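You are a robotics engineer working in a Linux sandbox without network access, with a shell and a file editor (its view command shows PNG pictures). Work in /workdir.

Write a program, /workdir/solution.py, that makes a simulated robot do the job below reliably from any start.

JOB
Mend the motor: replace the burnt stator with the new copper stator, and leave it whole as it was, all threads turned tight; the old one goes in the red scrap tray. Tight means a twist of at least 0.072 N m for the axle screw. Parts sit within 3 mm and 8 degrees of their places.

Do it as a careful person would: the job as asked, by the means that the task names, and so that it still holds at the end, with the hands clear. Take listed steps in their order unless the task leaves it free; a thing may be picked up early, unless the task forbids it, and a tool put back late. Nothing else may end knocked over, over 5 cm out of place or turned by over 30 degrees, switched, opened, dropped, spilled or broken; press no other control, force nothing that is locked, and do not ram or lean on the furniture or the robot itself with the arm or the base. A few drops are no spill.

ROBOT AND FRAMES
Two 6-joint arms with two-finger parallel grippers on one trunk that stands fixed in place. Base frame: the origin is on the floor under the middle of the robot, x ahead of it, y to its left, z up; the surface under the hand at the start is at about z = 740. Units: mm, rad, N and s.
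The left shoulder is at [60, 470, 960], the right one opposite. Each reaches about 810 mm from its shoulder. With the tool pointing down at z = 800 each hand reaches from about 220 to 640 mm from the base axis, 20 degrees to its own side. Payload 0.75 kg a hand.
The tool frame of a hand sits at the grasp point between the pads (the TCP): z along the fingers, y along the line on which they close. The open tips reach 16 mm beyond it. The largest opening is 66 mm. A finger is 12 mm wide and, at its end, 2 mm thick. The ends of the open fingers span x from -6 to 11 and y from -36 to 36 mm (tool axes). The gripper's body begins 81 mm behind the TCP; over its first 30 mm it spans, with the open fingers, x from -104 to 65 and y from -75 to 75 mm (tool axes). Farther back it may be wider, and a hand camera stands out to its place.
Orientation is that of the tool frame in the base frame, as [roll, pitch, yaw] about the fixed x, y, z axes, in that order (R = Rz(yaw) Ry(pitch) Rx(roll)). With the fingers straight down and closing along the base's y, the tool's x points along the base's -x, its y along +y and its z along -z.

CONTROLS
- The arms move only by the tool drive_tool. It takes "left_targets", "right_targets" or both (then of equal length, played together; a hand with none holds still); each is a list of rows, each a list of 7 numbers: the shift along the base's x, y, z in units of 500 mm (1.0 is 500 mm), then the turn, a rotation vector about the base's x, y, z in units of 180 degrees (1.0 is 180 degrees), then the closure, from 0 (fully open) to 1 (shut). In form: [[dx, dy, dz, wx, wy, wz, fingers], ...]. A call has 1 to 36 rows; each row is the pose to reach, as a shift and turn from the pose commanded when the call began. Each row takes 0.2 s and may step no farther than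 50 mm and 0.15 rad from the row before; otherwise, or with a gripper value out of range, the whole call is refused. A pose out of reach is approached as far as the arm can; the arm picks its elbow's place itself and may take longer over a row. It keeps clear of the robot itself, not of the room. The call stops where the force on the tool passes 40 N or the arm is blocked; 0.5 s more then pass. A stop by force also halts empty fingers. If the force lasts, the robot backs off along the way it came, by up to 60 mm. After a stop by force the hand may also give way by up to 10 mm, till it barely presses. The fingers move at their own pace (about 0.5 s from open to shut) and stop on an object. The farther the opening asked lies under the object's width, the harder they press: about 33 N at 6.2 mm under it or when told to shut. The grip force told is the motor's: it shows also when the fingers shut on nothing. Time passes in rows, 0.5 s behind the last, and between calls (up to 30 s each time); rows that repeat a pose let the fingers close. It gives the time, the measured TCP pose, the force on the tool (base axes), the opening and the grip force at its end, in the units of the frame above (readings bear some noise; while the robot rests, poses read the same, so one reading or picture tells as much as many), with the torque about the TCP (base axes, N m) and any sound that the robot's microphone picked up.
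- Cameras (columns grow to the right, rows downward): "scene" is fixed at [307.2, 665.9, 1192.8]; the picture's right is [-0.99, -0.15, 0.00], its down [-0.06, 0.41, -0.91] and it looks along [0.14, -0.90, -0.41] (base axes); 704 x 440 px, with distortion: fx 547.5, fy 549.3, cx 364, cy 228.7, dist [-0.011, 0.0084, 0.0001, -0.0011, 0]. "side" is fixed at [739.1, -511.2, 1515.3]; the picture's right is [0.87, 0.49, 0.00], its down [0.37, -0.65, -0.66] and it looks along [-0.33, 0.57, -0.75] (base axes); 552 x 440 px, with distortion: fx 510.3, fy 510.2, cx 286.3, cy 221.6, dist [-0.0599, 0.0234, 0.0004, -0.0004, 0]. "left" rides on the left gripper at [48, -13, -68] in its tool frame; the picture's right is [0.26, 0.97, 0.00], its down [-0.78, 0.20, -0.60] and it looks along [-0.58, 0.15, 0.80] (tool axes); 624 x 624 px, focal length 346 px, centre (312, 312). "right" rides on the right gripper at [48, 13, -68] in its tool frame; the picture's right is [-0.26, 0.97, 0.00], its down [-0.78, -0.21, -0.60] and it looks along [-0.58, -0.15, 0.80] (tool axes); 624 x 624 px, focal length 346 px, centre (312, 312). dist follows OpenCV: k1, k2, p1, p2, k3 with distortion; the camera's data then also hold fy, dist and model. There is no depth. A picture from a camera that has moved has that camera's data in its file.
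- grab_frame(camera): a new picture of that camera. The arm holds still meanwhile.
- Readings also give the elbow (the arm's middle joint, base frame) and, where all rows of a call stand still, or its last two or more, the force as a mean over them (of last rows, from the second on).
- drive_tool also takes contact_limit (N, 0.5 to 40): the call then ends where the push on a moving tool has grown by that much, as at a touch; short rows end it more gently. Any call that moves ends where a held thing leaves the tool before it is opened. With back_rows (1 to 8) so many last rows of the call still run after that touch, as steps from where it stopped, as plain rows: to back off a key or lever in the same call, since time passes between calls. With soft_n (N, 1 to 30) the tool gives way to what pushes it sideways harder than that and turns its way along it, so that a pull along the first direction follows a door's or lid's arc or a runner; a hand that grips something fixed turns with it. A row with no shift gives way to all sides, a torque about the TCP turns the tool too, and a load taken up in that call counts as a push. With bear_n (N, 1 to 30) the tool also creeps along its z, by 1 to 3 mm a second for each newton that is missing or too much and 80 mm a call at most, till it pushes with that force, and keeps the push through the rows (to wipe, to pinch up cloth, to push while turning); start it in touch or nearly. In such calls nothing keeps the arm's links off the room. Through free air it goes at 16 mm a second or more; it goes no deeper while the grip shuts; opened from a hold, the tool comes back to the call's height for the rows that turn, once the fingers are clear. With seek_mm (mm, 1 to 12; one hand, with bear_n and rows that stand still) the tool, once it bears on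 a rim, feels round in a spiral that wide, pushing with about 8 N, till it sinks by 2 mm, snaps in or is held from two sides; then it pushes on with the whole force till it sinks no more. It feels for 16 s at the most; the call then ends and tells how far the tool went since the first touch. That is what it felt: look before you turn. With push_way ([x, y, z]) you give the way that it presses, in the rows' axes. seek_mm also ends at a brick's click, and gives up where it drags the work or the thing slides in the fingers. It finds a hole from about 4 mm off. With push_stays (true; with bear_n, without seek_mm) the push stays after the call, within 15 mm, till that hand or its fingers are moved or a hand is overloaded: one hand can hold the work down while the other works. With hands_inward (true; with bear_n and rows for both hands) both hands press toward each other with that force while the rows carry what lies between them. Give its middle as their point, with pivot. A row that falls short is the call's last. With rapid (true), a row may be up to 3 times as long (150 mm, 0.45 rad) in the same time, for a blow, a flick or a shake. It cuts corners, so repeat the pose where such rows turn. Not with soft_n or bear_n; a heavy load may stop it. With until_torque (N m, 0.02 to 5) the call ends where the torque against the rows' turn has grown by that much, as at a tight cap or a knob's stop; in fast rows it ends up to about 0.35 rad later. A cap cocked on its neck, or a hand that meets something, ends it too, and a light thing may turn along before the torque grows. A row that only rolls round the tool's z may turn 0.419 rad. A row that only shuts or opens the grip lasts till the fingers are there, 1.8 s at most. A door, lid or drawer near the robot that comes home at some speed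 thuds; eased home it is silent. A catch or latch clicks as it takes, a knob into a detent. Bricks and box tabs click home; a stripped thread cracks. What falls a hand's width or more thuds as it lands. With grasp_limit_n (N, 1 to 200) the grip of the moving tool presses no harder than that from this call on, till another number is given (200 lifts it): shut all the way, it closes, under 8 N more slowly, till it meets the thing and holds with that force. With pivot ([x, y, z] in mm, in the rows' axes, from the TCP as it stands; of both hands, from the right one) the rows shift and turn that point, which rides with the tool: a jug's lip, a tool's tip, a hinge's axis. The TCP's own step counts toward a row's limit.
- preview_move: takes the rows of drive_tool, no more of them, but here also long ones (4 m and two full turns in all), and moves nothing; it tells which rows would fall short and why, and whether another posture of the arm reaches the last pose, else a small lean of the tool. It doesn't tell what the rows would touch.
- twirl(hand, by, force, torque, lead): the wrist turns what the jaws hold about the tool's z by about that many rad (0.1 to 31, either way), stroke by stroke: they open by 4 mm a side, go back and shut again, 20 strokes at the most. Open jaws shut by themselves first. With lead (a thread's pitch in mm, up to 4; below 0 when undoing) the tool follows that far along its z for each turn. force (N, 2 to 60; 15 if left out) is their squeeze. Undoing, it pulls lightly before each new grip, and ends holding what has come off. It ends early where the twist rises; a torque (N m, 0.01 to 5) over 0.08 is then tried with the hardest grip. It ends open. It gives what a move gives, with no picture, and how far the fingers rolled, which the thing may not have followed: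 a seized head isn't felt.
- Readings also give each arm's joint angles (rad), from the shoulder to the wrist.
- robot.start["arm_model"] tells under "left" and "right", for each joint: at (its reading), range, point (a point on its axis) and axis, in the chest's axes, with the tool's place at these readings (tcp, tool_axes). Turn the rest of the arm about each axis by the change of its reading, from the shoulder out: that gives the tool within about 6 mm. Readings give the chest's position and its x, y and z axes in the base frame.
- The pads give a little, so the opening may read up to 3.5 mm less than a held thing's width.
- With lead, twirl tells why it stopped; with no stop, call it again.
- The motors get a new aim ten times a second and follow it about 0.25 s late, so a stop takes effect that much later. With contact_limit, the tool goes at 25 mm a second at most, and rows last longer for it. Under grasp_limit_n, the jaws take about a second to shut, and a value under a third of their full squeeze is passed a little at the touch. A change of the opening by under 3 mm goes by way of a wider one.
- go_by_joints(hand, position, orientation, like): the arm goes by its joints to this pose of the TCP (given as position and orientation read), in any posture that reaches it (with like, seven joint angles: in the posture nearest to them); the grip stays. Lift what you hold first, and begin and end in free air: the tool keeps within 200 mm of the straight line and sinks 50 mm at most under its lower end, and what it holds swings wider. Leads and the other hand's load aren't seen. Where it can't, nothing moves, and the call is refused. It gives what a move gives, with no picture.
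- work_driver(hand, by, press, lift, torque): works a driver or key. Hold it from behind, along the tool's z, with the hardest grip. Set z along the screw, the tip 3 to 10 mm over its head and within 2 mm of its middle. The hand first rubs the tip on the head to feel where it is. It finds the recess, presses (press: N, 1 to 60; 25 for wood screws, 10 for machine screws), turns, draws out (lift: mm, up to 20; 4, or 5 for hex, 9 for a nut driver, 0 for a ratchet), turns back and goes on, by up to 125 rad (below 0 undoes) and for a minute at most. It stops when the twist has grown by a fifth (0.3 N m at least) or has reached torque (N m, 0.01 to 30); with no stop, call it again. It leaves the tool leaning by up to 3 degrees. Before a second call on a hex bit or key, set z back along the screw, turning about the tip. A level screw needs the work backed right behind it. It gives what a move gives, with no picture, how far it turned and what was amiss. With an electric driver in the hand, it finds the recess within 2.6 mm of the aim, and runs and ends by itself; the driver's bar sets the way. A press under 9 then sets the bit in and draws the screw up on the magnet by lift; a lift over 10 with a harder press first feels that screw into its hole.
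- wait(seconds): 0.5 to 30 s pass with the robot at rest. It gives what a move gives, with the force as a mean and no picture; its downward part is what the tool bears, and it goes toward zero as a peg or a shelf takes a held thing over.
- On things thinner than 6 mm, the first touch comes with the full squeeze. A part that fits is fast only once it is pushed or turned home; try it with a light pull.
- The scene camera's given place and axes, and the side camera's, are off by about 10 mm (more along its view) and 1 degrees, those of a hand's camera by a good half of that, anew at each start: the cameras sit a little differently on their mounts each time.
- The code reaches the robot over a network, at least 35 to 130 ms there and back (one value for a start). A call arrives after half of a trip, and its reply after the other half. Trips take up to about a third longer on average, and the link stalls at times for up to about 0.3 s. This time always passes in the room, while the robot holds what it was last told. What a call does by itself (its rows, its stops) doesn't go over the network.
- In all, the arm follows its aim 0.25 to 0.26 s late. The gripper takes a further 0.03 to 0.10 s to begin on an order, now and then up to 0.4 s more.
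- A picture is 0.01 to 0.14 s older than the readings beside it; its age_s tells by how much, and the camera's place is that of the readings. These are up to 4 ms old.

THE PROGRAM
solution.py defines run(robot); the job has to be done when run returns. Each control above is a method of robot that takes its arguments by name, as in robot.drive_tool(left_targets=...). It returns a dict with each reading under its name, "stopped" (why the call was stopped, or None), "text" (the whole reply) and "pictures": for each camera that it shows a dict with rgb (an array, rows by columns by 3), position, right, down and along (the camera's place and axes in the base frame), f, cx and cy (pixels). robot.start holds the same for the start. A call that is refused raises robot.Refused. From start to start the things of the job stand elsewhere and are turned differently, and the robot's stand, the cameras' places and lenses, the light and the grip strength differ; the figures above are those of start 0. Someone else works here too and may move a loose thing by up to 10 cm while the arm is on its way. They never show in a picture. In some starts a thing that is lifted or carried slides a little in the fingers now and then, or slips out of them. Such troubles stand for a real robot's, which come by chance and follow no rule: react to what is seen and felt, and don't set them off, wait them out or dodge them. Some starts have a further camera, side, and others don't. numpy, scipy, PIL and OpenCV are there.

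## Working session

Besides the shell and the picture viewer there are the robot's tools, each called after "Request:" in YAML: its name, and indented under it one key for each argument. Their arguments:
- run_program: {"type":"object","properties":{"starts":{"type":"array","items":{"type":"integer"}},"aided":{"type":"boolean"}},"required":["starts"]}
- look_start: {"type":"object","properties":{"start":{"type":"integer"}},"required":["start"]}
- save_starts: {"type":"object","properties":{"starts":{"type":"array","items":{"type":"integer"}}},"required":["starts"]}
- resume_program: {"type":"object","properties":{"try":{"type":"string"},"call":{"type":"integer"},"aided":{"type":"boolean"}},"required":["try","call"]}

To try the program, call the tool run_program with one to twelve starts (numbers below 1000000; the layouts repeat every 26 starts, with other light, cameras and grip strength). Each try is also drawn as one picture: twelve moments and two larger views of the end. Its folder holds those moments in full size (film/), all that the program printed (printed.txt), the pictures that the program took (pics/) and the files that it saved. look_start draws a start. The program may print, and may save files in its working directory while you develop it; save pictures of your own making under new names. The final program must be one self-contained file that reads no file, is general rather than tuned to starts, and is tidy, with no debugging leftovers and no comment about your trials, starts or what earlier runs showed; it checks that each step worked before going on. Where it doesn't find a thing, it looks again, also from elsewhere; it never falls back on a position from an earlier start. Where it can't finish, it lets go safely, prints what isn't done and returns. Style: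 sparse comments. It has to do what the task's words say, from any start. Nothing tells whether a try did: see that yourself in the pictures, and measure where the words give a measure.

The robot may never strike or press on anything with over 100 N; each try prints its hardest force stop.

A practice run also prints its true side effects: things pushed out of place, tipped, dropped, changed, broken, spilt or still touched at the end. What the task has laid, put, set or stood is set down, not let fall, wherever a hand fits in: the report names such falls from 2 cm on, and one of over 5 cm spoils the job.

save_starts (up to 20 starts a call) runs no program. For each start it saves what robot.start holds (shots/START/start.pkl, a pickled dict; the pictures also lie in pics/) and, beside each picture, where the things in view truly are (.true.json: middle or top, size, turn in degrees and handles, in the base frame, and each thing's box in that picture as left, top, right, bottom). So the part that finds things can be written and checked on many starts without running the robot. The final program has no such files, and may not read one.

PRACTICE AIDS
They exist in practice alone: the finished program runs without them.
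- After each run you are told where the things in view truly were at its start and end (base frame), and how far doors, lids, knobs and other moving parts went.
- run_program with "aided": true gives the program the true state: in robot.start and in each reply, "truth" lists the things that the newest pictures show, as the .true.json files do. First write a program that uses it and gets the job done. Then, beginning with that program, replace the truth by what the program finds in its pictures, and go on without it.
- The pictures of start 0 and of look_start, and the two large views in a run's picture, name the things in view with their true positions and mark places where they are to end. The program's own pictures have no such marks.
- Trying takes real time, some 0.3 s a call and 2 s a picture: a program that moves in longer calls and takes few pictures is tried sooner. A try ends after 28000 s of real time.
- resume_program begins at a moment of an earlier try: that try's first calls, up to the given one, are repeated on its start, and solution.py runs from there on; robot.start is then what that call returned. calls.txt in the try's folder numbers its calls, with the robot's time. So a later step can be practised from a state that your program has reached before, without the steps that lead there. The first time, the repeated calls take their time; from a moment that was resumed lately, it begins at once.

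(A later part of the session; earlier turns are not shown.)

```bash
cd /workdir && ls runs | tr '\n' ' '; echo; for r in runs/01[5-9]_* runs/02[0-2]_*; do echo "== $r $(wc -l < $r/calls.txt)"; grep -v 'land' $r/out.txt 2>/dev/null | cut -c1-200 | tail -14; done
```

```text
010_start1 011_start1 012_start1 013_start1 014_start1 015_start1 016_start1 017_start1 018_start1 019_start1 020_start1 021_start1 022_start1 023_start1 024_start1 025_start1 027_start12 028_start0 028_start14 028_start2 028_start20 028_start25 028_start3 028_start5 028_start8 029_start1 030_start1 031_start1 032_start0 032_start12 032_start14 032_start17 032_start2 032_start25 032_start6 032_start8 033_start6 034_start6 035_start2 036_start6 037_start0 037_start2 037_start6 037_start8 038_start0 038_start14 038_start2 038_start25 039_start2 040_start10 040_start11 040_start12 040_start13 040_start15 040_start16 040_start3 040_start4 040_start5 040_start7 040_start8 040_start9 041_start10 041_start11 041_start13 041_start15 041_start17 041_start23 041_start24 041_start5 042_start18 042_start19 042_start20 042_start21 042_start22 042_start27 042_start29 042_start32 043_start19 044_start18 044_start20 044_start26 044_start28 044_start30 044_start31 044_start33 044_start34 045_start53 045_start58 045_start61 045_start64 045_start66 045_start68 045_start73 045_start74 046_start33 047_start28 048_start34 049_start35 049_start36 049_start38 049_start41 050_start104 050_start106 050_start107 050_start108 050_start109 050_start111 050_start114 050_start115 
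== runs/015_start1 189
snap rotor bell up [  4.83  -3.98 126.59] w 48.1 F [10.6, 8.7, -3.2]
   TRUE rotor bell ([465.0, -153.0, 864.0], -91.0, 0)
SAVED bellover call 177
snap rotor bell over [ 4.2  -1.81 66.23] w 48.1 F [1.1, 2.0, 2.0]
   TRUE rotor bell ([465.0, -151.0, 803.0], -91.0, 0)
   TRUE axle screw ([465.0, -150.0, 822.0], 0.0, 0)
   TRUE brass cup washer ([465.0, -151.0, 824.0], -90.0, 0)
down [ 0.67  0.48 -0.06]
snap rotor bell in [ 4.85 -0.95 54.75] w 48.1 F [0.3, 0.3, 7.8]
snap rotor bell left [ 5.68 -2.94 91.93] w 65.8 F [0.4, 0.2, -5.3]
   TRUE rotor bell ([465.0, -150.0, 792.0], -91.0, 0)
   TRUE axle screw ([465.0, -150.0, 816.0], 0.0, 0)
   TRUE brass cup washer ([465.0, -150.0, 812.0], -91.0, 0)
SAVED built call 189
== runs/016_start1 380
      0.3 [-0.02  6.95]
      0.5 [-0.02  4.75]
      0.8 [-0.01 -1.79]
snap f25 [536.0, -160.0, 750.0] 13.0 18
force 200 w 0.0 25.7 miss [-3.01  1.73  0.97]
      0.03 [-0.01 12.7 ]
      0.06 [-0.03  7.74]
      0.1 [0.06 8.8 ]
      0.15 [-0.01  7.01]
      0.2 [-0.04  8.41]
      0.3 [-0.02  2.28]
      0.5 [-0.03  6.96]
      0.8 [-0.04 -1.9 ]
snap f200 [536.0, -160.0, 750.0] 13.0 18
== runs/017_start1 262
      0.5 [-0.01  1.92]
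      0.8 [0.03 5.46]
snap f25 [465.0, -150.0, 811.0] -34.0 0
force 200 w 7.4 32.5 miss [ 0.67 -0.23  1.38]
      0.03 [0.03 9.67]
      0.06 [0.   4.83]
  #250 drive_tool {} stopped in row 3 (right hand): the held thing left the tool; the commanded pose is now the measured one ['stopped in row 3 (right hand): the held thing left the tool; the commande
      0.1 [-0.04 -0.72]
      0.15 [0.   6.83]
      0.2 [ 0.04 -2.47]
      0.3 [0.   4.97]
      0.5 [0.03 4.5 ]
      0.8 [0.01 2.22]
snap f200 [465.0, -150.0, 811.0] -36.0 0
== runs/018_start1 233
  0.91 [0.09 9.7 ] [ 1.1   1.38 -2.16] 7.9 -41.0 -93.0
  0.98 [0.03 7.47] [ 1.21  1.48 -2.16] 7.9 -45.0 -94.0
  1.05 [0.1  4.34] [ 1.31  1.5  -2.15] 7.9 -48.0 -94.0
  1.12 [0.03 1.66] [ 1.41  1.59 -2.15] 7.9 -51.0 -94.0
  1.19 [0.08 8.38] [ 1.5   1.59 -2.14] 7.9 -53.0 -94.0
  1.26 [0.09 5.33] [ 1.7   1.71 -2.12] 7.8 -56.0 -94.0
  1.33 [0.05 3.89] [ 1.8   1.6  -2.13] 7.8 -57.0 -94.0
  1.40 [0.09 7.08] [ 1.9   1.5  -2.12] 8.0 -58.0 -94.0
  1.47 [0.06 5.68] [ 2.1   1.3  -2.12] 8.0 -59.0 -95.0
  1.54 [0.06 1.45] [ 2.19  1.21 -2.11] 8.0 -60.0 -95.0
  1.61 [0.1  8.56] [ 2.39  0.98 -2.13] 7.6 -61.0 -95.0
  1.68 [0.02 5.89] [ 2.49  0.77 -1.94] 7.5 -61.0 -95.0
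snap d [465.0, -150.0, 811.0] -61.0 0
snap e [465.0, -150.0, 811.0] -61.0 0
== runs/019_start1 249
start (1.0, -90.0, 811.0) [ 0.79 -0.14 -1.9 ] -1.504944125405131
  #172 drive_tool {'until_torque': 0.03} stopped in row 6 (right hand): the torque grew by the amount asked; the commanded pose is now the measured one ['stopped in row 6 (right hand): the torque grew
T 0.03 0.05 rolled 13 (1.0, -90.0, 811.0) (-12.0, -90.0, 811.0) [ 0.79 -0.3  -1.88] 7.9 -0.01
  #184 drive_tool {'until_torque': 0.05} stopped in row 3 (right hand): the torque grew by the amount asked; the commanded pose is now the measured one ['stopped in row 3 (right hand): the torque grew
T 0.05 0.05 rolled 5 (-12.0, -90.0, 811.0) (-17.0, -90.0, 811.0) [ 0.59 -0.8  -2.07] 8.0 -0.09
  #195 drive_tool {'until_torque': 0.07} stopped in row 8 (right hand): the torque grew by the amount asked; the commanded pose is now the measured one ['stopped in row 8 (right hand): the torque grew
T 0.07 0.05 rolled 19 (-17.0, -90.0, 811.0) (-32.0, -91.0, 811.0) [ 0.89 -0.67 -1.94] 7.8 -0.05
T 0.09 0.05 rolled 51 (-32.0, -91.0, 811.0) (-55.0, -91.0, 811.0) [ 1.88  1.46 -1.99] 7.7 0.02
T 0.09 0.15 rolled 50 (-55.0, -91.0, 811.0) (-58.0, -92.0, 811.0) [ 2.19  1.84 -2.12] 7.9 0.07
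T 0.12 0.15 rolled 51 (-58.0, -92.0, 811.0) (-61.0, -92.0, 811.0) [ 1.69 -0.14 -2.08] 8.2 0.09
  #232 twirl {'hand': 'right', 'by': 2, 'force': 33, 'torque': 0.1, 'lead': 0.8} None ['fingers rolled: 2.007', 'strokes: 2']
twirl 0.1 (-62.0, -92.0, 811.0) [ 1.59 -2.1  -2.15] 334.7
  #241 twirl {'hand': 'right', 'by': 2, 'force': 33, 'torque': 0.15, 'lead': 0.8} None ['fingers rolled: 2.007', 'strokes: 4']
twirl 0.15 (-62.0, -92.0, 811.0) [ 0.55 -3.52 -1.73] 374.5
== runs/020_start1 184
c [ 473.68 -155.15  748.71] [[ 1.  0.  0.]
 [-0.  1.  0.]
 [ 0.  0.  1.]] [-0.    0.   -0.   -0.03 -0.03 -0.04]
snap d0 [ 389.58 -326.76  953.91] 66.2
snap d1 [ 389.08 -327.36  949.77] 66.2
snap d2 [ 329.12 -326.    953.58] 66.2
snap d3 [ 279.21 -326.03  924.79] 66.2
snap d4 [ 249.56 -326.28  860.43] 66.2
snap d5 [ 278.23 -327.51  949.54] 66.2
snap d6 [ 387.24 -267.84  949.31] 66.2
snap d7 [ 386.98 -216.16  920.07] 66.2
   TRUE yellow screwdriver ([381.0, -322.0, 824.0], -113.0, 2)
   TRUE screwdriver holder ([389.0, -303.0, 768.0], -113.0, 0)
SAVED driver call 184
== runs/021_start1 201
snap above [ 389.45 -323.19  929.82] 46.2 [1.1, 0.9, 3.4]
snap at [ 387.56 -324.59  838.37] 46.2 [0.5, 1.3, 3.8]
snap grip [ 387.86 -325.06  838.1 ] 24.0 [1.6, 0.7, 8.9]
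   TRUE yellow screwdriver ([382.0, -321.0, 824.0], -112.0, 3)
snap up [ 389.07 -323.4   933.75] 24.0 [1.3, 1.0, -5.3]
   TRUE yellow screwdriver ([383.0, -320.0, 920.0], -112.0, 2)
   TRUE screwdriver holder ([389.0, -303.0, 768.0], -113.0, 0)
snap free [ 431.06 -245.72  931.75] 24.0 [-7.8, -4.0, -2.0]
snap over [ 473.42 -155.39  919.52] 24.0 [1.5, 0.8, 2.5]
   TRUE yellow screwdriver ([466.0, -150.0, 906.0], -90.0, 1)
   TRUE axle screw ([465.0, -150.0, 811.0], 1.0, 0)
SAVED over call 201
== runs/022_start1 243
   TRUE yellow screwdriver ([429.0, -170.0, 881.0], 9.0, 43)
snap over [  0.24  -0.15 170.3 ] [ 0.02 -0.08  0.  ] j6 0.69 24.2 [0.4, 1.1, 3.6] [-0.1, 0.26, -0.03]
  #232 work_driver {'hand': 'right', 'by': 4, 'press': 10, 'lift': 4, 'torque': 0.3} the bit has slid off the head ['turned: 0.0', 'stopped: the bit has slid off the head']
T 0.3 28s {'stopped': 'the bit has slid off the head', 't': 436.2, 'turned': 0.0}
snap T0.30 [-26.3  -24.63 131.59] [-33.77 -36.44   0.  ] j6 -1.32 24.3 [-0.5, 0.5, -4.4] [0.01, -0.21, -0.17]
   TRUE axle screw ([465.0, -150.0, 811.0], 1.0, 0)
   TRUE yellow screwdriver ([429.0, -169.0, 870.0], 14.0, 42)
snap over [  0.03   0.33 170.27] [-0.12 -0.26  0.  ] j6 0.68 24.3 [0.9, 1.1, 3.6] [-0.06, 0.26, -0.03]
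  #238 work_driver {'hand': 'right', 'by': 4, 'press': 10, 'lift': 4, 'torque': 0.45} the bit has slid off the head ['turned: 0.0', 'stopped: the bit has slid off the head']
T 0.45 26s {'stopped': 'the bit has slid off the head', 't': 468.2, 'turned': 0.0}
snap T0.45 [-27.57 -25.48 133.62] [-35.59 -34.42   0.  ] j6 -1.29 24.1 [6.0, 1.7, -4.1] [-0.08, -0.17, -0.12]
   TRUE axle screw ([465.0, -150.0, 811.0], 1.0, 0)
   TRUE yellow screwdriver ([428.0, -169.0, 872.0], 10.0, 41)
snap over [  0.24   0.08 170.26] [ 0.04  0.31 -0.  ] j6 0.69 24.1 [1.3, 1.5, 3.5] [-0.11, 0.26, -0.03]
```

```bash
cd /workdir && for r in runs/018_start1 runs/021_start1 runs/022_start1 runs/023_start1 runs/024_start1 runs/025_start1; do echo "== $r $(wc -l < $r/calls.txt)"; grep -v '   land' $r/out.txt 2>/dev/null | cut -c1-200 | tail -45; done; tail -40 runs/023_start1/solution.py;  tail -30 runs/024_start1/solution.py; tail -30 runs/025_start1/solution.py
```

```text
== runs/018_start1 233
snap a [465.0, -150.0, 811.0] 1.0 0
down 1 [-0.08 -0.26 -1.82] [8.6, 7.2, -2.4]
down 2 [ 0.81  0.66 -2.09] [-4.6, -3.8, 2.1]
down 3 [ 0.32  0.48 -2.08] [-6.4, -5.6, 2.2]
down 4 [ 0.23  0.37 -1.99] [-0.7, -1.1, 6.5]
down 5 [ 0.22  0.38 -2.08] [-1.6, -1.4, 10.4]
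snap b [465.0, -150.0, 811.0] 1.0 0
[array([0.08, 4.07]), array([0.05, 2.1 ]), array([0.04, 1.12]), array([0.05, 1.12]), array([0.07, 1.12])]
w 7.8 32.7 [ 0.62  0.07 -2.08]
snap c [465.0, -150.0, 811.0] 1.0 0
  0.07 [0.06 5.92] [ 0.52  0.17 -2.08] 7.9 -2.0 -91.0
  0.14 [0.09 6.7 ] [ 0.52  0.37 -2.08] 7.9 -6.0 -91.0
  0.21 [0.08 7.78] [ 0.41  0.48 -2.07] 7.9 -10.0 -91.0
  0.28 [0.08 4.71] [ 0.41  0.57 -2.08] 7.8 -14.0 -92.0
  0.35 [0.13 9.42] [ 0.51  0.37 -2.18] 7.8 -17.0 -92.0
  0.42 [0.07 6.95] [ 0.51  0.58 -2.17] 7.8 -21.0 -92.0
  0.49 [0.1  6.88] [ 0.6   0.79 -2.25] 7.8 -24.0 -92.0
  0.56 [ 0.06 -0.  ] [ 0.7   0.88 -2.16] 7.9 -27.0 -93.0
  0.63 [0.04 6.57] [ 0.8   0.99 -2.15] 7.9 -29.0 -93.0
  0.70 [0.06 3.29] [ 0.9   1.09 -2.15] 7.9 -32.0 -93.0
  0.77 [0.02 4.04] [ 1.    1.19 -2.14] 7.9 -35.0 -93.0
  0.84 [0.02 3.88] [ 1.1   1.28 -2.16] 7.9 -38.0 -93.0
  0.91 [0.09 9.7 ] [ 1.1   1.38 -2.16] 7.9 -41.0 -93.0
  0.98 [0.03 7.47] [ 1.21  1.48 -2.16] 7.9 -45.0 -94.0
  1.05 [0.1  4.34] [ 1.31  1.5  -2.15] 7.9 -48.0 -94.0
  1.12 [0.03 1.66] [ 1.41  1.59 -2.15] 7.9 -51.0 -94.0
  1.19 [0.08 8.38] [ 1.5   1.59 -2.14] 7.9 -53.0 -94.0
  1.26 [0.09 5.33] [ 1.7   1.71 -2.12] 7.8 -56.0 -94.0
  1.33 [0.05 3.89] [ 1.8   1.6  -2.13] 7.8 -57.0 -94.0
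  1.40 [0.09 7.08] [ 1.9   1.5  -2.12] 8.0 -58.0 -94.0
  1.47 [0.06 5.68] [ 2.1   1.3  -2.12] 8.0 -59.0 -95.0
  1.54 [0.06 1.45] [ 2.19  1.21 -2.11] 8.0 -60.0 -95.0
  1.61 [0.1  8.56] [ 2.39  0.98 -2.13] 7.6 -61.0 -95.0
  1.68 [0.02 5.89] [ 2.49  0.77 -1.94] 7.5 -61.0 -95.0
snap d [465.0, -150.0, 811.0] -61.0 0
snap e [465.0, -150.0, 811.0] -61.0 0
== runs/021_start1 201
snap above [ 389.45 -323.19  929.82] 46.2 [1.1, 0.9, 3.4]
snap at [ 387.56 -324.59  838.37] 46.2 [0.5, 1.3, 3.8]
snap grip [ 387.86 -325.06  838.1 ] 24.0 [1.6, 0.7, 8.9]
   TRUE yellow screwdriver ([382.0, -321.0, 824.0], -112.0, 3)
snap up [ 389.07 -323.4   933.75] 24.0 [1.3, 1.0, -5.3]
   TRUE yellow screwdriver ([383.0, -320.0, 920.0], -112.0, 2)
   TRUE screwdriver holder ([389.0, -303.0, 768.0], -113.0, 0)
snap free [ 431.06 -245.72  931.75] 24.0 [-7.8, -4.0, -2.0]
snap over [ 473.42 -155.39  919.52] 24.0 [1.5, 0.8, 2.5]
   TRUE yellow screwdriver ([466.0, -150.0, 906.0], -90.0, 1)
   TRUE axle screw ([465.0, -150.0, 811.0], 1.0, 0)
SAVED over call 201
== runs/022_start1 243
  #202 work_driver {'hand': 'right', 'by': 4, 'press': 10, 'lift': 4, 'torque': 0.08} the bit has slid off the head ['turned: 0.0', 'stopped: the bit has slid off the head']
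T 0.08 26s {'stopped': 'the bit has slid off the head', 't': 312.3, 'turned': 0.0}
snap T0.08 [-25.68 -25.82 144.82] [-33.98 -34.75   0.  ] j6 -1.24 23.7 [0.6, 0.5, -4.3] [0.02, -0.19, -0.17]
   TRUE axle screw ([465.0, -150.0, 811.0], 1.0, 0)
   TRUE yellow screwdriver ([431.0, -167.0, 885.0], 8.0, 48)
snap over [  0.73  -0.16 169.6 ] [ 0.02 -0.08  0.  ] j6 0.70 23.7 [1.7, 1.1, 3.4] [-0.11, 0.28, 0.0]
  #208 work_driver {'hand': 'right', 'by': 4, 'press': 10, 'lift': 4, 'torque': 0.12} the bit has slid off the head ['turned: 0.0', 'stopped: the bit has slid off the head']
T 0.12 28s {'stopped': 'the bit has slid off the head', 't': 345.9, 'turned': 0.0}
snap T0.12 [-25.74 -24.71 145.44] [-34.06 -35.87   0.  ] j6 -1.31 23.8 [-1.0, -0.2, -5.2] [0.03, -0.17, -0.15]
   TRUE axle screw ([465.0, -150.0, 811.0], 1.0, 0)
   TRUE yellow screwdriver ([431.0, -166.0, 886.0], 13.0, 49)
snap over [ -0.46   0.36 171.11] [-0.18  0.03  0.  ] j6 0.68 23.8 [0.9, 1.9, 2.6] [-0.1, 0.24, 0.0]
  #214 work_driver {'hand': 'right', 'by': 4, 'press': 10, 'lift': 4, 'torque': 0.16} the bit has slid off the head ['turned: 0.0', 'stopped: the bit has slid off the head']
T 0.16 19s {'stopped': 'the bit has slid off the head', 't': 370.3, 'turned': 0.0}
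snap T0.16 [-25.13 -25.13 144.35] [-33.93 -35.79   0.  ] j6 -1.32 24.0 [-0.1, -0.2, -5.2] [0.03, -0.2, -0.17]
   TRUE axle screw ([465.0, -150.0, 811.0], 1.0, 0)
   TRUE yellow screwdriver ([431.0, -168.0, 884.0], 14.0, 44)
snap over [  0.03  -1.16 169.11] [ 0.15 -0.09  0.  ] j6 0.69 24.0 [-1.4, -0.4, 2.0] [-0.01, 0.16, 0.0]
  #225 work_driver {'hand': 'right', 'by': 4, 'press': 10, 'lift': 4, 'torque': 0.22} the bit has slid off the head ['turned: 0.0', 'stopped: the bit has slid off the head']
T 0.22 17s {'stopped': 'the bit has slid off the head', 't': 401.0, 'turned': 0.0}
snap T0.22 [-27.21 -27.73 142.14] [-35.86 -34.17   0.  ] j6 -1.26 24.2 [-1.4, 0.1, -4.3] [0.09, -0.16, -0.19]
   TRUE axle screw ([465.0, -150.0, 811.0], 1.0, 0)
   TRUE yellow screwdriver ([429.0, -170.0, 881.0], 9.0, 43)
snap over [  0.24  -0.15 170.3 ] [ 0.02 -0.08  0.  ] j6 0.69 24.2 [0.4, 1.1, 3.6] [-0.1, 0.26, -0.03]
  #232 work_driver {'hand': 'right', 'by': 4, 'press': 10, 'lift': 4, 'torque': 0.3} the bit has slid off the head ['turned: 0.0', 'stopped: the bit has slid off the head']
T 0.3 28s {'stopped': 'the bit has slid off the head', 't': 436.2, 'turned': 0.0}
snap T0.30 [-26.3  -24.63 131.59] [-33.77 -36.44   0.  ] j6 -1.32 24.3 [-0.5, 0.5, -4.4] [0.01, -0.21, -0.17]
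   TRUE axle screw ([465.0, -150.0, 811.0], 1.0, 0)
   TRUE yellow screwdriver ([429.0, -169.0, 870.0], 14.0, 42)
snap over [  0.03   0.33 170.27] [-0.12 -0.26  0.  ] j6 0.68 24.3 [0.9, 1.1, 3.6] [-0.06, 0.26, -0.03]
  #238 work_driver {'hand': 'right', 'by': 4, 'press': 10, 'lift': 4, 'torque': 0.45} the bit has slid off the head ['turned: 0.0', 'stopped: the bit has slid off the head']
T 0.45 26s {'stopped': 'the bit has slid off the head', 't': 468.2, 'turned': 0.0}
snap T0.45 [-27.57 -25.48 133.62] [-35.59 -34.42   0.  ] j6 -1.29 24.1 [6.0, 1.7, -4.1] [-0.08, -0.17, -0.12]
   TRUE axle screw ([465.0, -150.0, 811.0], 1.0, 0)
   TRUE yellow screwdriver ([428.0, -169.0, 872.0], 10.0, 41)
snap over [  0.24   0.08 170.26] [ 0.04  0.31 -0.  ] j6 0.69 24.1 [1.3, 1.5, 3.5] [-0.11, 0.26, -0.03]
== runs/023_start1 456
  38 0.103 +-0.011 lag 11.9 [ 3.28 -1.95 -4.38] 7.5 23.7 screw -12.0 driver 73.0 1 -91.0
  44 0.133 +-0.028 lag 11.5 [ 3.08 -2.14 -4.47] 7.6 23.7 screw -18.0 driver 66.0 1 -91.0
  50 0.152 +-0.015 lag 15.0 [ 2.88 -2.24 -4.38] 1.6 23.7 screw -24.0 driver 61.0 1 -92.0
  57 0.217 +-0.028 lag 21.5 [ 2.88 -2.46 -4.5 ] 4.9 23.6 screw -29.0 driver 55.0 1 -92.0
  63 0.305 +-0.046 lag 26.4 [ 2.67 -2.45 -4.59] 6.9 23.6 screw -35.0 driver 49.0 1 -93.0
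  69 0.333 +-0.039 lag 28.7 [ 2.08 -2.13 -4.78] 4.2 23.6 screw -41.0 driver 43.0 1 -93.0
  76 0.328 +-0.033 lag 31.2 [ 1.78 -1.62 -4.78] 5.2 23.7 screw -47.0 driver 37.0 1 -94.0
  82 0.405 +-0.045 lag 39.4 [ 1.38 -1.   -4.87] 5.1 23.7 screw -52.0 driver 32.0 1 -94.0
  88 0.460 +-0.031 lag 45.7 [ 0.79 -0.49 -4.76] 4.0 23.6 screw -58.0 driver 26.0 0 -95.0
  95 0.475 +-0.040 lag 49.2 [ 0.59  0.62 -4.87] 4.8 23.6 screw -63.0 driver 21.0 1 -95.0
  101 0.483 +-0.089 lag 38.7 [ 0.49  1.03 -4.96] 6.3 23.6 screw -69.0 driver 15.0 1 -96.0
  107 0.503 +-0.088 lag 40.1 [ 0.39  1.34 -4.97] 2.2 23.6 screw -73.0 driver 11.0 2 -96.0
  113 0.333 +-0.094 lag 27.8 [ 0.5   1.34 -4.97] 1.8 23.6 screw -79.0 driver 5.0 2 -97.0
  120 0.290 +-0.037 lag 25.6 [ 0.59  1.44 -4.96] 1.5 23.2 screw -82.0 driver 2.0 1 -97.0
  126 0.373 +-0.030 lag 32.2 [ 0.59  1.64 -5.16] 2.1 22.4 screw -83.0 driver 1.0 1 -97.0
  132 0.240 +-0.029 lag 23.9 [ 0.79  2.35 -5.45] 6.5 21.7 screw -84.0 driver 1.0 1 -97.0
  139 0.208 +-0.028 lag 20.5 [ 0.79  2.24 -5.56] 1.6 20.3 screw -84.0 driver 1.0 1 -97.0
  145 0.682 +-0.029 lag 70.2 [ 0.69  2.36 -5.54] 3.3 20.0 screw -84.0 driver 0.0 1 -98.0
  151 0.650 +-0.162 lag 45.9 [ 0.69  2.15 -5.55] 3.0 20.0 screw -90.0 driver -6.0 1 -98.0
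  158 0.473 +-0.089 lag 42.2 [ 1.19  1.52 -5.58] 1.2 20.0 screw -96.0 driver -12.0 1 -99.0
  164 0.492 +-0.097 lag 41.0 [ 1.29  1.43 -5.56] 2.1 20.0 screw -102.0 driver -18.0 1 -99.0
  170 0.542 +-0.094 lag 45.3 [ 1.19  1.34 -5.54] 1.9 20.0 screw -108.0 driver -24.0 1 -100.0
  176 0.643 +-0.124 lag 52.0 [ 1.28  1.01 -5.58] 3.9 20.1 screw -114.0 driver -30.0 1 -100.0
  183 0.642 +-0.100 lag 55.4 [ 1.19  1.03 -5.55] 3.0 20.1 screw -119.0 driver -36.0 1 -100.0
  189 0.673 +-0.119 lag 54.3 [ 1.    1.15 -5.54] 0.5 20.2 screw -125.0 driver -41.0 1 -101.0
  195 0.755 +-0.108 lag 65.1 [ 1.09  0.93 -5.45] 1.6 20.2 screw -131.0 driver -47.0 1 -101.0
  202 0.802 +-0.138 lag 67.8 [ 1.09  0.92 -5.47] 2.6 20.3 screw -136.0 driver -52.0 1 -102.0
  208 0.672 +-0.097 lag 63.0 [ 0.8   1.23 -5.47] 2.5 21.3 screw -140.0 driver -56.0 1 -102.0
  214 0.682 +-0.118 lag 57.8 [-0.1   1.84 -5.39] 5.3 21.6 screw -144.0 driver -60.0 2 -103.0
  221 0.510 +-0.282 lag 4.5 [ 0.    2.14 -4.99] 5.6 22.3 screw -146.0 driver -62.0 2 -103.0
  227 0.033 +-0.013 lag -0.5 [ 0.2   1.92 -4.9 ] 6.0 22.3 screw -146.0 driver -74.0 1 -103.0
  233 0.025 +-0.017 lag 3.6 [ 0.49  1.71 -5.02] 4.2 22.3 screw -146.0 driver -80.0 1 -103.0
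  239 0.005 +-0.033 lag 9.0 [ 0.69  1.6  -5.02] 1.5 22.3 screw -146.0 driver -87.0 1 -103.0
  246 0.020 +-0.027 lag 5.0 [ 0.99  1.59 -5.03] 1.3 22.3 screw -146.0 driver -93.0 1 -103.0
  252 0.010 +-0.007 lag 3.9 [ 1.19  1.49 -5.03] 1.7 22.3 screw -146.0 driver -100.0 1 -103.0
  258 0.010 +-0.012 lag 7.2 [ 1.39  1.38 -5.03] 2.5 22.3 screw -146.0 driver -106.0 1 -103.0
  265 0.035 +-0.011 lag 8.3 [ 1.39  1.08 -5.13] 1.6 22.2 screw -146.0 driver -112.0 1 -103.0
  271 0.010 +-0.024 lag 6.3 [ 1.58  0.87 -5.14] 1.9 22.2 screw -146.0 driver -119.0 1 -103.0
  277 0.017 +-0.015 lag 3.9 [ 1.68  0.77 -5.04] 1.9 22.2 screw -146.0 driver -125.0 1 -103.0
  284 0.010 +-0.012 lag 1.8 [ 1.88  0.96 -5.13] 5.0 22.2 screw -146.0 driver -132.0 1 -103.0
  290 0.007 +-0.016 lag 3.0 [ 1.78  0.89 -5.3 ] 2.7 22.2 screw -146.0 driver -138.0 1 -103.0
  296 0.020 +-0.027 lag 2.1 [ 1.78  0.78 -5.92] 0.5 22.2 screw -146.0 driver -145.0 1 -103.0
  303 0.007 +-0.023 lag 6.5 [ 1.88  0.07 -5.93] 0.2 22.2 screw -146.0 driver -151.0 1 -103.0
  309 0.570 +-0.047 lag 56.4 [ 1.78  0.08 -6.01] 6.0 22.2 screw -147.0 driver -153.0 1 -103.0
snap end [  1.78   0.08 158.29] [-0.14  0.61  0.  ] j6 2.55 22.2 [6.1, 4.2, 6.0] [-0.24, 0.21, 0.51]
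== runs/024_start1 147
snap over [ -0.27  -0.02 166.33] [ 0.22  0.03 -0.  ] j6 -1.00 24.0 [1.2, 0.8, 2.4] [-0.07, 0.26, -0.03]
   TRUE yellow screwdriver ([464.0, -149.0, 902.0], 7.0, 1)
   TRUE axle screw ([465.0, -150.0, 811.0], -90.0, 0)
snap press [ -0.51   0.77 160.83] [-0.6   0.19  0.  ] j6 -1.00 23.9 [5.3, 3.6, 10.0] [-0.31, 0.5, -0.05]
  3 -0.017 +-0.012 lag 5.6 [-0.81  1.3  -4.15] 23.9 screw -89.0 driver 5.0 1 -90.0
  6 0.010 +-0.008 lag 5.1 [-0.61  1.6  -4.15] 23.9 screw -89.0 driver 2.0 2 -90.0
  9 0.060 +-0.008 lag 6.6 [-0.51  1.6  -4.14] 23.9 screw -89.0 driver -1.0 2 -90.0
  11 0.040 +-0.008 lag 6.0 [-0.61  1.8  -4.34] 23.9 screw -89.0 driver -4.0 2 -90.0
  14 0.070 +-0.022 lag 10.1 [-0.61  2.01 -4.33] 23.9 screw -91.0 driver -6.0 2 -90.0
  17 0.077 +-0.009 lag 10.0 [-0.51  2.22 -4.42] 23.9 screw -93.0 driver -9.0 2 -90.0
  20 0.063 +-0.009 lag 6.8 [-0.41  2.12 -4.32] 23.9 screw -96.0 driver -12.0 2 -90.0
  23 0.127 +-0.029 lag 12.3 [-0.21  2.12 -4.42] 23.9 screw -99.0 driver -14.0 2 -90.0
  26 0.157 +-0.009 lag 18.8 [-0.01  2.1  -4.43] 23.9 screw -102.0 driver -17.0 2 -90.0
  29 0.133 +-0.019 lag 15.4 [ 0.09  2.01 -4.42] 23.9 screw -104.0 driver -20.0 2 -90.0
  32 0.157 +-0.009 lag 17.0 [ 0.19  1.9  -4.44] 23.9 screw -107.0 driver -22.0 2 -90.0
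  34 0.210 +-0.029 lag 29.1 [ 0.29  1.9  -4.44] 23.9 screw -109.0 driver -25.0 2 -90.0
  37 0.223 +-0.037 lag 21.7 [ 0.69  1.99 -4.23] 23.9 screw -112.0 driver -28.0 2 -91.0
  40 0.277 +-0.005 lag 31.6 [ 0.69  1.89 -4.23] 23.9 screw -115.0 driver -31.0 2 -91.0
  43 0.293 +-0.017 lag 37.0 [ 0.78  1.79 -4.22] 23.9 screw -117.0 driver -33.0 2 -91.0
back
  -5 -0.025 +-0.005 lag -7.6 [ 0.69  2.01 -4.29] 23.9 screw -118.0 driver -31.0 2 -91.0
  -9 0.000 +-0.000 lag -5.2 [ 0.59  2.1  -4.31] 23.9 screw -118.0 driver -27.0 2 -91.0
  -14 -0.075 +-0.005 lag -6.1 [ 0.39  2.2  -4.32] 23.9 screw -118.0 driver -22.0 2 -91.0
  -18 -0.200 +-0.050 lag -22.5 [ 0.18  2.31 -4.3 ] 23.9 screw -115.0 driver -19.0 2 -91.0
  -23 -0.215 +-0.035 lag -27.4 [-0.21  2.62 -4.61] 23.9 screw -110.0 driver -14.0 2 -91.0
  -28 -0.125 +-0.035 lag -12.0 [-0.41  2.72 -4.62] 23.6 screw -105.0 driver -9.0 2 -91.0
  -32 -0.120 +-0.010 lag -9.4 [-0.71  2.83 -4.62] 23.6 screw -100.0 driver -5.0 2 -91.0
  -37 -0.075 +-0.005 lag -14.9 [-1.11  2.73 -4.51] 23.6 screw -96.0 driver 0.0 2 -91.0
  -41 -0.020 +-0.010 lag -3.2 [-1.21  2.72 -4.42] 23.6 screw -90.0 driver 5.0 2 -90.0
  -46 -0.015 +-0.015 lag -9.9 [-1.51  2.83 -4.52] 23.6 screw -86.0 driver 10.0 3 -90.0
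  -50 -0.035 +-0.005 lag -5.9 [-1.41  2.93 -4.53] 23.6 screw -81.0 driver 15.0 3 -90.0
  -55 -0.065 +-0.005 lag -6.9 [-1.61  2.94 -4.51] 23.6 screw -76.0 driver 19.0 3 -90.0
  -60 -0.035 +-0.015 lag -5.0 [-1.81  2.84 -4.53] 23.6 screw -71.0 driver 24.0 3 -90.0
  -64 -0.030 +-0.020 lag -10.0 [-2.11  2.84 -4.63] 23.6 screw -66.0 driver 28.0 3 -90.0
  -69 -0.045 +-0.015 lag -3.2 [-2.11  2.53 -4.54] 23.6 screw -62.0 driver 33.0 3 -90.0
  -73 -0.060 +-0.010 lag -4.0 [-2.21  2.54 -4.53] 23.6 screw -57.0 driver 38.0 3 -90.0
== runs/025_start1 436
snap over [  0.32  -0.17 167.17] [-0.16 -0.28  0.  ] j6 -1.00 23.7 [0.6, 1.6, 2.8] [-0.12, 0.29, -0.06]
   TRUE yellow screwdriver ([465.0, -149.0, 902.0], 7.0, 1)
   TRUE axle screw ([465.0, -150.0, 811.0], -69.0, 0)
snap press [  0.     0.4  161.28] [-0.04  0.41  0.  ] j6 -1.00 23.7 [2.8, 1.8, 9.6] [-0.45, 0.39, 0.05]
  77 0.053 +-0.005 lag 9.5 [ 1.48 -0.12 -4.41] 23.6 screw -69.0 driver -70.0 1 -92.0
  83 0.113 +-0.005 lag 19.1 [ 1.68 -0.33 -4.41] 23.6 screw -69.0 driver -75.0 1 -92.0
  86 0.433 +-0.029 lag 53.9 [ 1.59 -0.22 -4.4 ] 23.6 screw -69.0 driver -75.0 1 -93.0
  89 0.513 +-0.026 lag 52.6 [ 1.39 -0.   -4.48] 23.6 screw -71.0 driver -77.0 1 -93.0
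  92 0.607 +-0.057 lag 63.0 [ 1.29  0.21 -4.47] 23.6 screw -73.0 driver -79.0 1 -93.0
  95 0.567 +-0.042 lag 60.7 [ 0.9   0.92 -4.27] 23.5 screw -74.0 driver -80.0 2 -94.0
  97 0.543 +-0.012 lag 54.5 [ 0.3   1.55 -4.36] 23.5 screw -75.0 driver -81.0 2 -94.0
  100 0.483 +-0.033 lag 51.8 [ 0.1   1.95 -4.75] 23.4 screw -75.0 driver -81.0 2 -95.0
  103 0.463 +-0.039 lag 43.3 [-0.1   2.06 -4.85] 23.1 screw -76.0 driver -82.0 2 -95.0
  106 0.400 +-0.022 lag 39.0 [-0.2   2.06 -4.95] 22.9 screw -76.0 driver -82.0 2 -95.0
  109 0.360 +-0.029 lag 34.7 [-0.3   1.96 -4.96] 22.5 screw -76.0 driver -82.0 1 -95.0
  112 0.200 +-0.008 lag 22.0 [-0.6   2.36 -4.77] 21.9 screw -77.0 driver -82.0 2 -96.0
  115 0.170 +-0.008 lag 20.4 [-0.8   2.75 -4.78] 21.3 screw -77.0 driver -82.0 2 -96.0
  117 0.243 +-0.005 lag 28.7 [-0.9   2.85 -4.8 ] 20.9 screw -77.0 driver -82.0 2 -96.0
  120 0.363 +-0.048 lag 41.8 [-0.8   3.05 -5.  ] 20.5 screw -77.0 driver -83.0 2 -96.0
  123 0.480 +-0.022 lag 57.8 [-0.8   3.05 -4.99] 20.4 screw -77.0 driver -83.0 2 -96.0
  126 0.450 +-0.082 lag 41.3 [-0.7   3.05 -5.  ] 20.4 screw -77.0 driver -83.0 2 -96.0
  129 0.393 +-0.074 lag 39.6 [-0.5   2.94 -5.  ] 20.4 screw -80.0 driver -86.0 2 -97.0
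  132 0.473 +-0.090 lag 45.6 [-0.4   2.94 -5.  ] 20.4 screw -83.0 driver -89.0 2 -97.0
  135 0.437 +-0.082 lag 36.6 [-0.2   3.15 -4.99] 20.4 screw -86.0 driver -92.0 2 -97.0
  138 0.413 +-0.069 lag 38.7 [-0.1   3.15 -4.99] 20.4 screw -89.0 driver -95.0 2 -98.0
  140 0.437 +-0.058 lag 45.5 [-0.    2.95 -4.98] 20.4 screw -91.0 driver -97.0 2 -98.0
back
  -5 -0.020 +-0.020 lag -6.8 [-0.11  2.74 -5.08] 20.4 screw -94.0 driver -98.0 2 -98.0
  -9 -0.050 +-0.010 lag -7.2 [-0.5   2.85 -4.98] 20.4 screw -94.0 driver -93.0 2 -98.0
  -14 -0.005 +-0.005 lag -8.7 [-0.5   2.84 -5.09] 20.4 screw -94.0 driver -89.0 2 -98.0
  -18 -0.440 +-0.010 lag -56.7 [-0.5   2.84 -5.09] 20.4 screw -94.0 driver -88.0 2 -98.0
  -23 -0.615 +-0.015 lag -69.0 [-0.31  2.31 -5.13] 20.4 screw -92.0 driver -86.0 2 -97.0
  -28 -0.595 +-0.005 lag -64.5 [-0.41  2.31 -5.13] 20.4 screw -87.0 driver -81.0 2 -97.0
  -32 -0.580 +-0.030 lag -65.0 [-0.51  2.31 -5.13] 20.4 screw -83.0 driver -77.0 2 -97.0
  -37 -0.525 +-0.015 lag -56.0 [-0.61  2.31 -5.12] 20.4 screw -78.0 driver -72.0 2 -96.0
  -41 -0.470 +-0.030 lag -55.0 [-0.71  2.32 -5.12] 20.4 screw -73.0 driver -67.0 2 -96.0
  -46 -0.450 +-0.040 lag -45.6 [-0.81  2.32 -5.12] 20.4 screw -68.0 driver -62.0 2 -95.0
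  -50 -0.395 +-0.015 lag -45.4 [-1.01  2.32 -5.33] 20.4 screw -64.0 driver -58.0 2 -95.0
  -55 -0.350 +-0.020 lag -42.1 [-1.11  2.32 -5.32] 20.4 screw -59.0 driver -53.0 2 -95.0
  -60 -0.355 +-0.035 lag -36.6 [-1.21  2.33 -5.31] 20.4 screw -54.0 driver -48.0 3 -94.0
  -64 -0.350 +-0.000 lag -32.4 [-1.41  2.32 -5.33] 20.4 screw -49.0 driver -43.0 3 -94.0
  -69 -0.285 +-0.015 lag -34.6 [-1.61  2.33 -5.11] 20.4 screw -44.0 driver -39.0 3 -94.0
  -73 -0.260 +-0.000 lag -29.8 [-1.71  2.33 -5.12] 20.4 screw -39.0 driver -34.0 3 -93.0
  -78 -0.220 +-0.010 lag -21.8 [-1.91  2.44 -5.12] 20.4 screw -34.0 driver -29.0 3 -93.0
def setup(robot):
    robot = Spy(robot); state = {k: v for k, v in robot.start.items() if k.startswith(('left_', 'right_'))}
    a, l = Arm(robot, 'right', state), Arm(robot, 'left', state)
    print(a.calibrate_camera(robot.start['pictures']['right']), l.calibrate_camera(robot.start['pictures']['left']))
    l.jump(vec(330, 330, 1000), facing(0))
    m = np.array(robot.thing('rotor bell')['centre']); m[2] = 750
    S = Survey(a, np.eye(3), m)
    a.jump(np.r_[a.p[:2], 1000], facing(0))
    for i, (d, yaw, lean) in enumerate((([-50, -30, 200], 0, .1), ([-90, -40, 150], .3, .25), ([-20, -30, 160], -.5, -.05), ([-10, 0, 115], 0, 0))):
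        a.move(S.t + d, facing(yaw, lean)); s = a.look()
        f = acquire(s, S.R, S.t); print('view', f.share, f.count, f.t - S.t, np.degrees(rotvec(f.R @ S.R.T)))
        S.add(s, f); print('   ', S.t, np.degrees(a.offsets))
    return robot, a, l, S
def check(a, S, outline, tag=''):
    s = a.look(); f = fit_outline(s, outline, S.R, S.t, [1.5, 1.5, 1.5, .003, .003, .01]); keep(s, tag, mt=f.t, mR=f.R, p=a.p, Rt=a.R, w=a.width)
    print('check', tag, '%.2f' % f.share, f.count, f.t - S.t, np.degrees(rotvec(f.R @ S.R.T)), 'tcp', a.p - f.t, 'F', a.reading('contact_force')); return f
def finish():
    dump(); pickle.dump(HIST, open('hist.pkl', 'wb'))
def run(robot):
    try: main(robot)
    finally: finish()
def main(robot):
    robot, a, l, S, g1, R1, ax = load(robot, '/workdir/runs/021_start1/state_over.pkl')
    c = S.t + [.4, -.2, -.8]; L = 838 - 744.7
    def snap(tag):
        s = a.look(); keep(s, tag, p=a.p, Rt=a.R, w=a.width, mt=S.t, mR=S.R, truth=robot.truth); print('snap', tag, a.p - c, np.degrees(between(a.R[:, 2], -UP)), 'j6 %.2f' % a.q[5], a.width, a.reading('contact_force'), a.reading('torque'))
    def still(n=4):
        T = []
        for i in range(n): a.note(robot.wait(seconds=.5)); T.append(a.reading('torque')[2])
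        return '%.3f +-%.3f lag %.1f' % (np.mean(T), np.std(T), 1000 * (a.aim[5] - a.q[5]))
    a.shift([0, 0, 10]); a.roll(-2.8); R = a.R; R = rot(between(R[:, 2], -UP)) @ R; snap('rolled')
    p = c + [0, 0, 71 + L]
    a.land(p + [0, 0, 3], R, side=.4); snap('over'); robot.show('yellow screwdriver')
    a.move(p - [0, 0, 3], R, step=2); snap('touch'); q = a.joints_for(p - [0, 0, 2 + 10], R); a.play([q + a.sag]); snap('press')
    j0 = a.aim[5]
    for d in np.arange(1, 50) * .11:
        r = a.roll(j0 + d); t = robot.thing('axle screw'); u = robot.thing('yellow screwdriver')
        print('  %.0f' % np.degrees(d), still(), a.p - p, a.reading('contact_force')[2], a.width, 'screw', t['yaw'], 'driver', u['yaw'], u['tilt'], robot.thing('brass cup washer')['yaw'])
        if r['stopped']: break
    snap('end')
def main(robot):
    state = {k: v for k, v in robot.start.items() if k.startswith(('left_', 'right_')) or k == 't'}
    robot, a, l, S = load(robot, '/workdir/runs/020_start1/state_driver.pkl'); a.state.update(state); a.aim = a.q + a.sag; a.closure = 1 - a.width / 66
    c = S.t + [.4, -.2, -.8]; L = 838 - 744.7
    def snap(tag):
        s = a.look(); keep(s, tag, p=a.p, Rt=a.R, w=a.width, mt=S.t, mR=S.R, truth=robot.truth); print('snap', tag, a.p - c, np.degrees(between(a.R[:, 2], -UP)), 'j6 %.2f' % a.q[5], a.width, a.reading('contact_force'), a.reading('torque'))
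    def still(n=3):
        T = []
        for i in range(n): a.note(robot.wait(seconds=.5)); T.append(a.reading('torque')[2])
        return '%.3f +-%.3f lag %.1f' % (np.mean(T), np.std(T), 1000 * (a.aim[5] - a.q[5]))
    a.grip(30); a.shift([0, 0, 30]); a.jump(c + [0, 0, 200], a.R); a.grip(46, grasp_limit_n=200)
    top, col = vec(388.94, -323.53, 893.9), vec(387.22, -324.91, 821.07); ax = unit(top - col)
    R = rot(between(UP, ax)) @ facing(np.radians(-23)); g = col + ax * (838 - col[2])
    a.roll(.7); a.move(g + ax * 110, R); a.land(g + ax * 90, R, side=1.5, height=3); a.move(g + ax * 12, R, step=15); a.land(g, R, side=.8)
    a.grip(0); g1, R1 = a.pose; a.move(g1 + ax * 35, R1, step=8); a.move(g1 + ax * 100, R1, step=15)
    a.move(c + [0, 0, 71 + 22 + L], DOWN); a.roll(-1); R = a.R; R = rot(between(R[:, 2], -UP)) @ R
    p = c + [0, 0, 71 + L]
    a.land(p + [0, 0, 3], R, side=.4); snap('over'); robot.show('yellow screwdriver', 'axle screw')
    a.move(p - [0, 0, 3], R, step=2); q = a.joints_for(p - [0, 0, 2 + 10], R); a.play([q + a.sag]); snap('press')
    j0 = a.aim[5]; y0 = robot.thing('axle screw')['yaw']
    for d in np.arange(1, 50) * .05:
        r = a.roll(j0 + d); t = robot.thing('axle screw'); u = robot.thing('yellow screwdriver')
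        if t['yaw'] == y0 and abs(a.aim[5] - a.q[5]) < .01: continue
        print('  %.0f' % np.degrees(d), still(), a.p - p, a.width, 'screw', t['yaw'], 'driver', u['yaw'], u['tilt'], robot.thing('brass cup washer')['yaw'])
        if r['stopped'] or wrap(y0 - t['yaw'], 360) > 25: break
    j0 = a.aim[5]; y0 = t['yaw']; print('back')
    for d in np.arange(1, 30) * -.08:
        r = a.roll(j0 + d); t = robot.thing('axle screw'); u = robot.thing('yellow screwdriver')
        print('  %.0f' % np.degrees(d), still(2), a.p - p, a.width, 'screw', t['yaw'], 'driver', u['yaw'], u['tilt'], robot.thing('brass cup washer')['yaw'])
        if r['stopped'] or wrap(t['yaw'] - y0, 360) > 55: break
def main(robot):
    state = {k: v for k, v in robot.start.items() if k.startswith(('left_', 'right_')) or k == 't'}
    robot, a, l, S = load(robot, '/workdir/runs/020_start1/state_driver.pkl'); a.state.update(state); a.aim = a.q + a.sag; a.closure = 1 - a.width / 66
    c = S.t + [.4, -.2, -.8]; L = 838 - 744.7
    def snap(tag):
        s = a.look(); keep(s, tag, p=a.p, Rt=a.R, w=a.width, mt=S.t, mR=S.R, truth=robot.truth); print('snap', tag, a.p - c, np.degrees(between(a.R[:, 2], -UP)), 'j6 %.2f' % a.q[5], a.width, a.reading('contact_force'), a.reading('torque'))
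    def still(n=3):
        T = []
        for i in range(n): a.note(robot.wait(seconds=.5)); T.append(a.reading('torque')[2])
        return '%.3f +-%.3f lag %.1f' % (np.mean(T), np.std(T), 1000 * (a.aim[5] - a.q[5]))
    a.grip(30); a.shift([0, 0, 30]); a.jump(c + [0, 0, 200], a.R); a.grip(46, grasp_limit_n=200)
    top, col = vec(388.94, -323.53, 893.9), vec(387.22, -324.91, 821.07); ax = unit(top - col)
    R = rot(between(UP, ax)) @ facing(np.radians(-23)); g = col + ax * (838 - col[2])
    a.roll(.7); a.move(g + ax * 110, R); a.land(g + ax * 90, R, side=1.5, height=3); a.move(g + ax * 12, R, step=15); a.land(g, R, side=.8)
    a.grip(0); g1, R1 = a.pose; a.move(g1 + ax * 35, R1, step=8); a.move(g1 + ax * 100, R1, step=15)
    a.move(c + [0, 0, 71 + 22 + L], DOWN); a.roll(-1); R = a.R; R = rot(between(R[:, 2], -UP)) @ R
    p = c + [0, 0, 71 + L]
    a.land(p + [0, 0, 3], R, side=.4); snap('over'); robot.show('yellow screwdriver', 'axle screw')
    a.move(p - [0, 0, 3], R, step=2); q = a.joints_for(p - [0, 0, 2 + 10], R); a.play([q + a.sag]); snap('press')
    j0 = a.aim[5]; y0 = robot.thing('axle screw')['yaw']
    for d in np.arange(1, 50) * .05:
        r = a.roll(j0 + d); t = robot.thing('axle screw'); u = robot.thing('yellow screwdriver')
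        if t['yaw'] == y0 and abs(a.aim[5] - a.q[5]) < .01: continue
        print('  %.0f' % np.degrees(d), still(), a.p - p, a.width, 'screw', t['yaw'], 'driver', u['yaw'], u['tilt'], robot.thing('brass cup washer')['yaw'])
        if r['stopped'] or wrap(y0 - t['yaw'], 360) > 25: break
    j0 = a.aim[5]; y0 = t['yaw']; print('back')
    for d in np.arange(1, 30) * -.08:
        r = a.roll(j0 + d); t = robot.thing('axle screw'); u = robot.thing('yellow screwdriver')
        print('  %.0f' % np.degrees(d), still(2), a.p - p, a.width, 'screw', t['yaw'], 'driver', u['yaw'], u['tilt'], robot.thing('brass cup washer')['yaw'])
        if r['stopped'] or wrap(t['yaw'] - y0, 360) > 55: break
```

```bash
cd /workdir && grep -h -E "trying again|Gave up|REFUSED|Error" runs/04[0-9]_*/out.txt runs/050_*/out.txt runs/045_*/printed.txt | sed 's/#[0-9]*//' | cut -c1-150 | sort | uniq -c | sort -rn | head -40; grep -l "can't see how" runs/04*/out.txt; cat s.py
```

```text
     21 the rotor bell slipped out of the fingers; trying again
     15 can't see the screw's head; trying again
     12 the washer doesn't hold the screw over the axle; trying again
     10 the right hand can't get at the bearing; trying again
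     10 the bearing slipped out of the fingers; trying again
      8 the burnt stator slipped out of the fingers; trying again
      5 the copper stator slipped out of the fingers; trying again
      5 the burnt stator is not where it was; trying again
      4 the right hand can't get at the burnt stator; trying again
      4 can't find the washer; trying again
      4 can't find the rotor bell; trying again
      4 can't find the burnt stator; trying again
      4 can't find the bearing; trying again
      3 the washer is not where it was; trying again
      3 the copper stator is not where it was; trying again
      2 the washer slipped out of the fingers; trying again
      2 the rotor bell has turned in the fingers; trying again
      2 the right hand can't get at the washer; trying again
      2 the bearing has turned in the fingers; trying again
      2 can't see how the washer lies in the fingers; trying again
      2 can't get a good hold of the rotor bell; trying again
      2 RuntimeError: too many troubles
      2     if TROUBLES[0] > MAX_TROUBLES: raise RuntimeError('too many troubles')
      1 the washer isn't in the grip as it should be; trying again
      1 the washer has turned in the fingers; trying again
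      1 the scrap tray is not where it was; trying again
      1 the fingers don't get round the rotor bell; trying again
      1 the fingers don't get round the copper stator; trying again
      1 the copper stator doesn't sit on the axle; trying again
      1 the copper stator doesn't go on the axle; trying again
runs/049_start41/out.txt
import sys,glob,re,os
D=sorted(glob.glob('/workdir/runs/*')); n=sys.argv[1] if len(sys.argv)>1 else os.path.basename(D[-1])[:3]
for d in sorted((d for d in D if os.path.basename(d).startswith(n)),key=lambda d:int(re.findall(r'start(\d+)',d)[0])):
    f=d+'/out.txt'
    L=open(f if os.path.exists(f) else d+'/printed.txt').read().split('\n'); step=''
    print('==',os.path.basename(d),' '.join(re.findall(r'call (\d+)',l)[0] for l in L if l.startswith(('STEP','DONE'))),'land-fail',sum('land False' in l for l in L),[l for l in L if l.startswith('DONE')] or 'NOT DONE')
    call=''
    for i,l in enumerate(L):
        if l.startswith('STEP'): step=l[5:7].strip()
        m=re.search(r'#(\d+)',l); call=m.group(1) if m else call
        if l and not l.startswith(('STEP','DONE','   ','  File')) : print('   s%s #%s L%d'%(step,call,i+1),l[:230])
```

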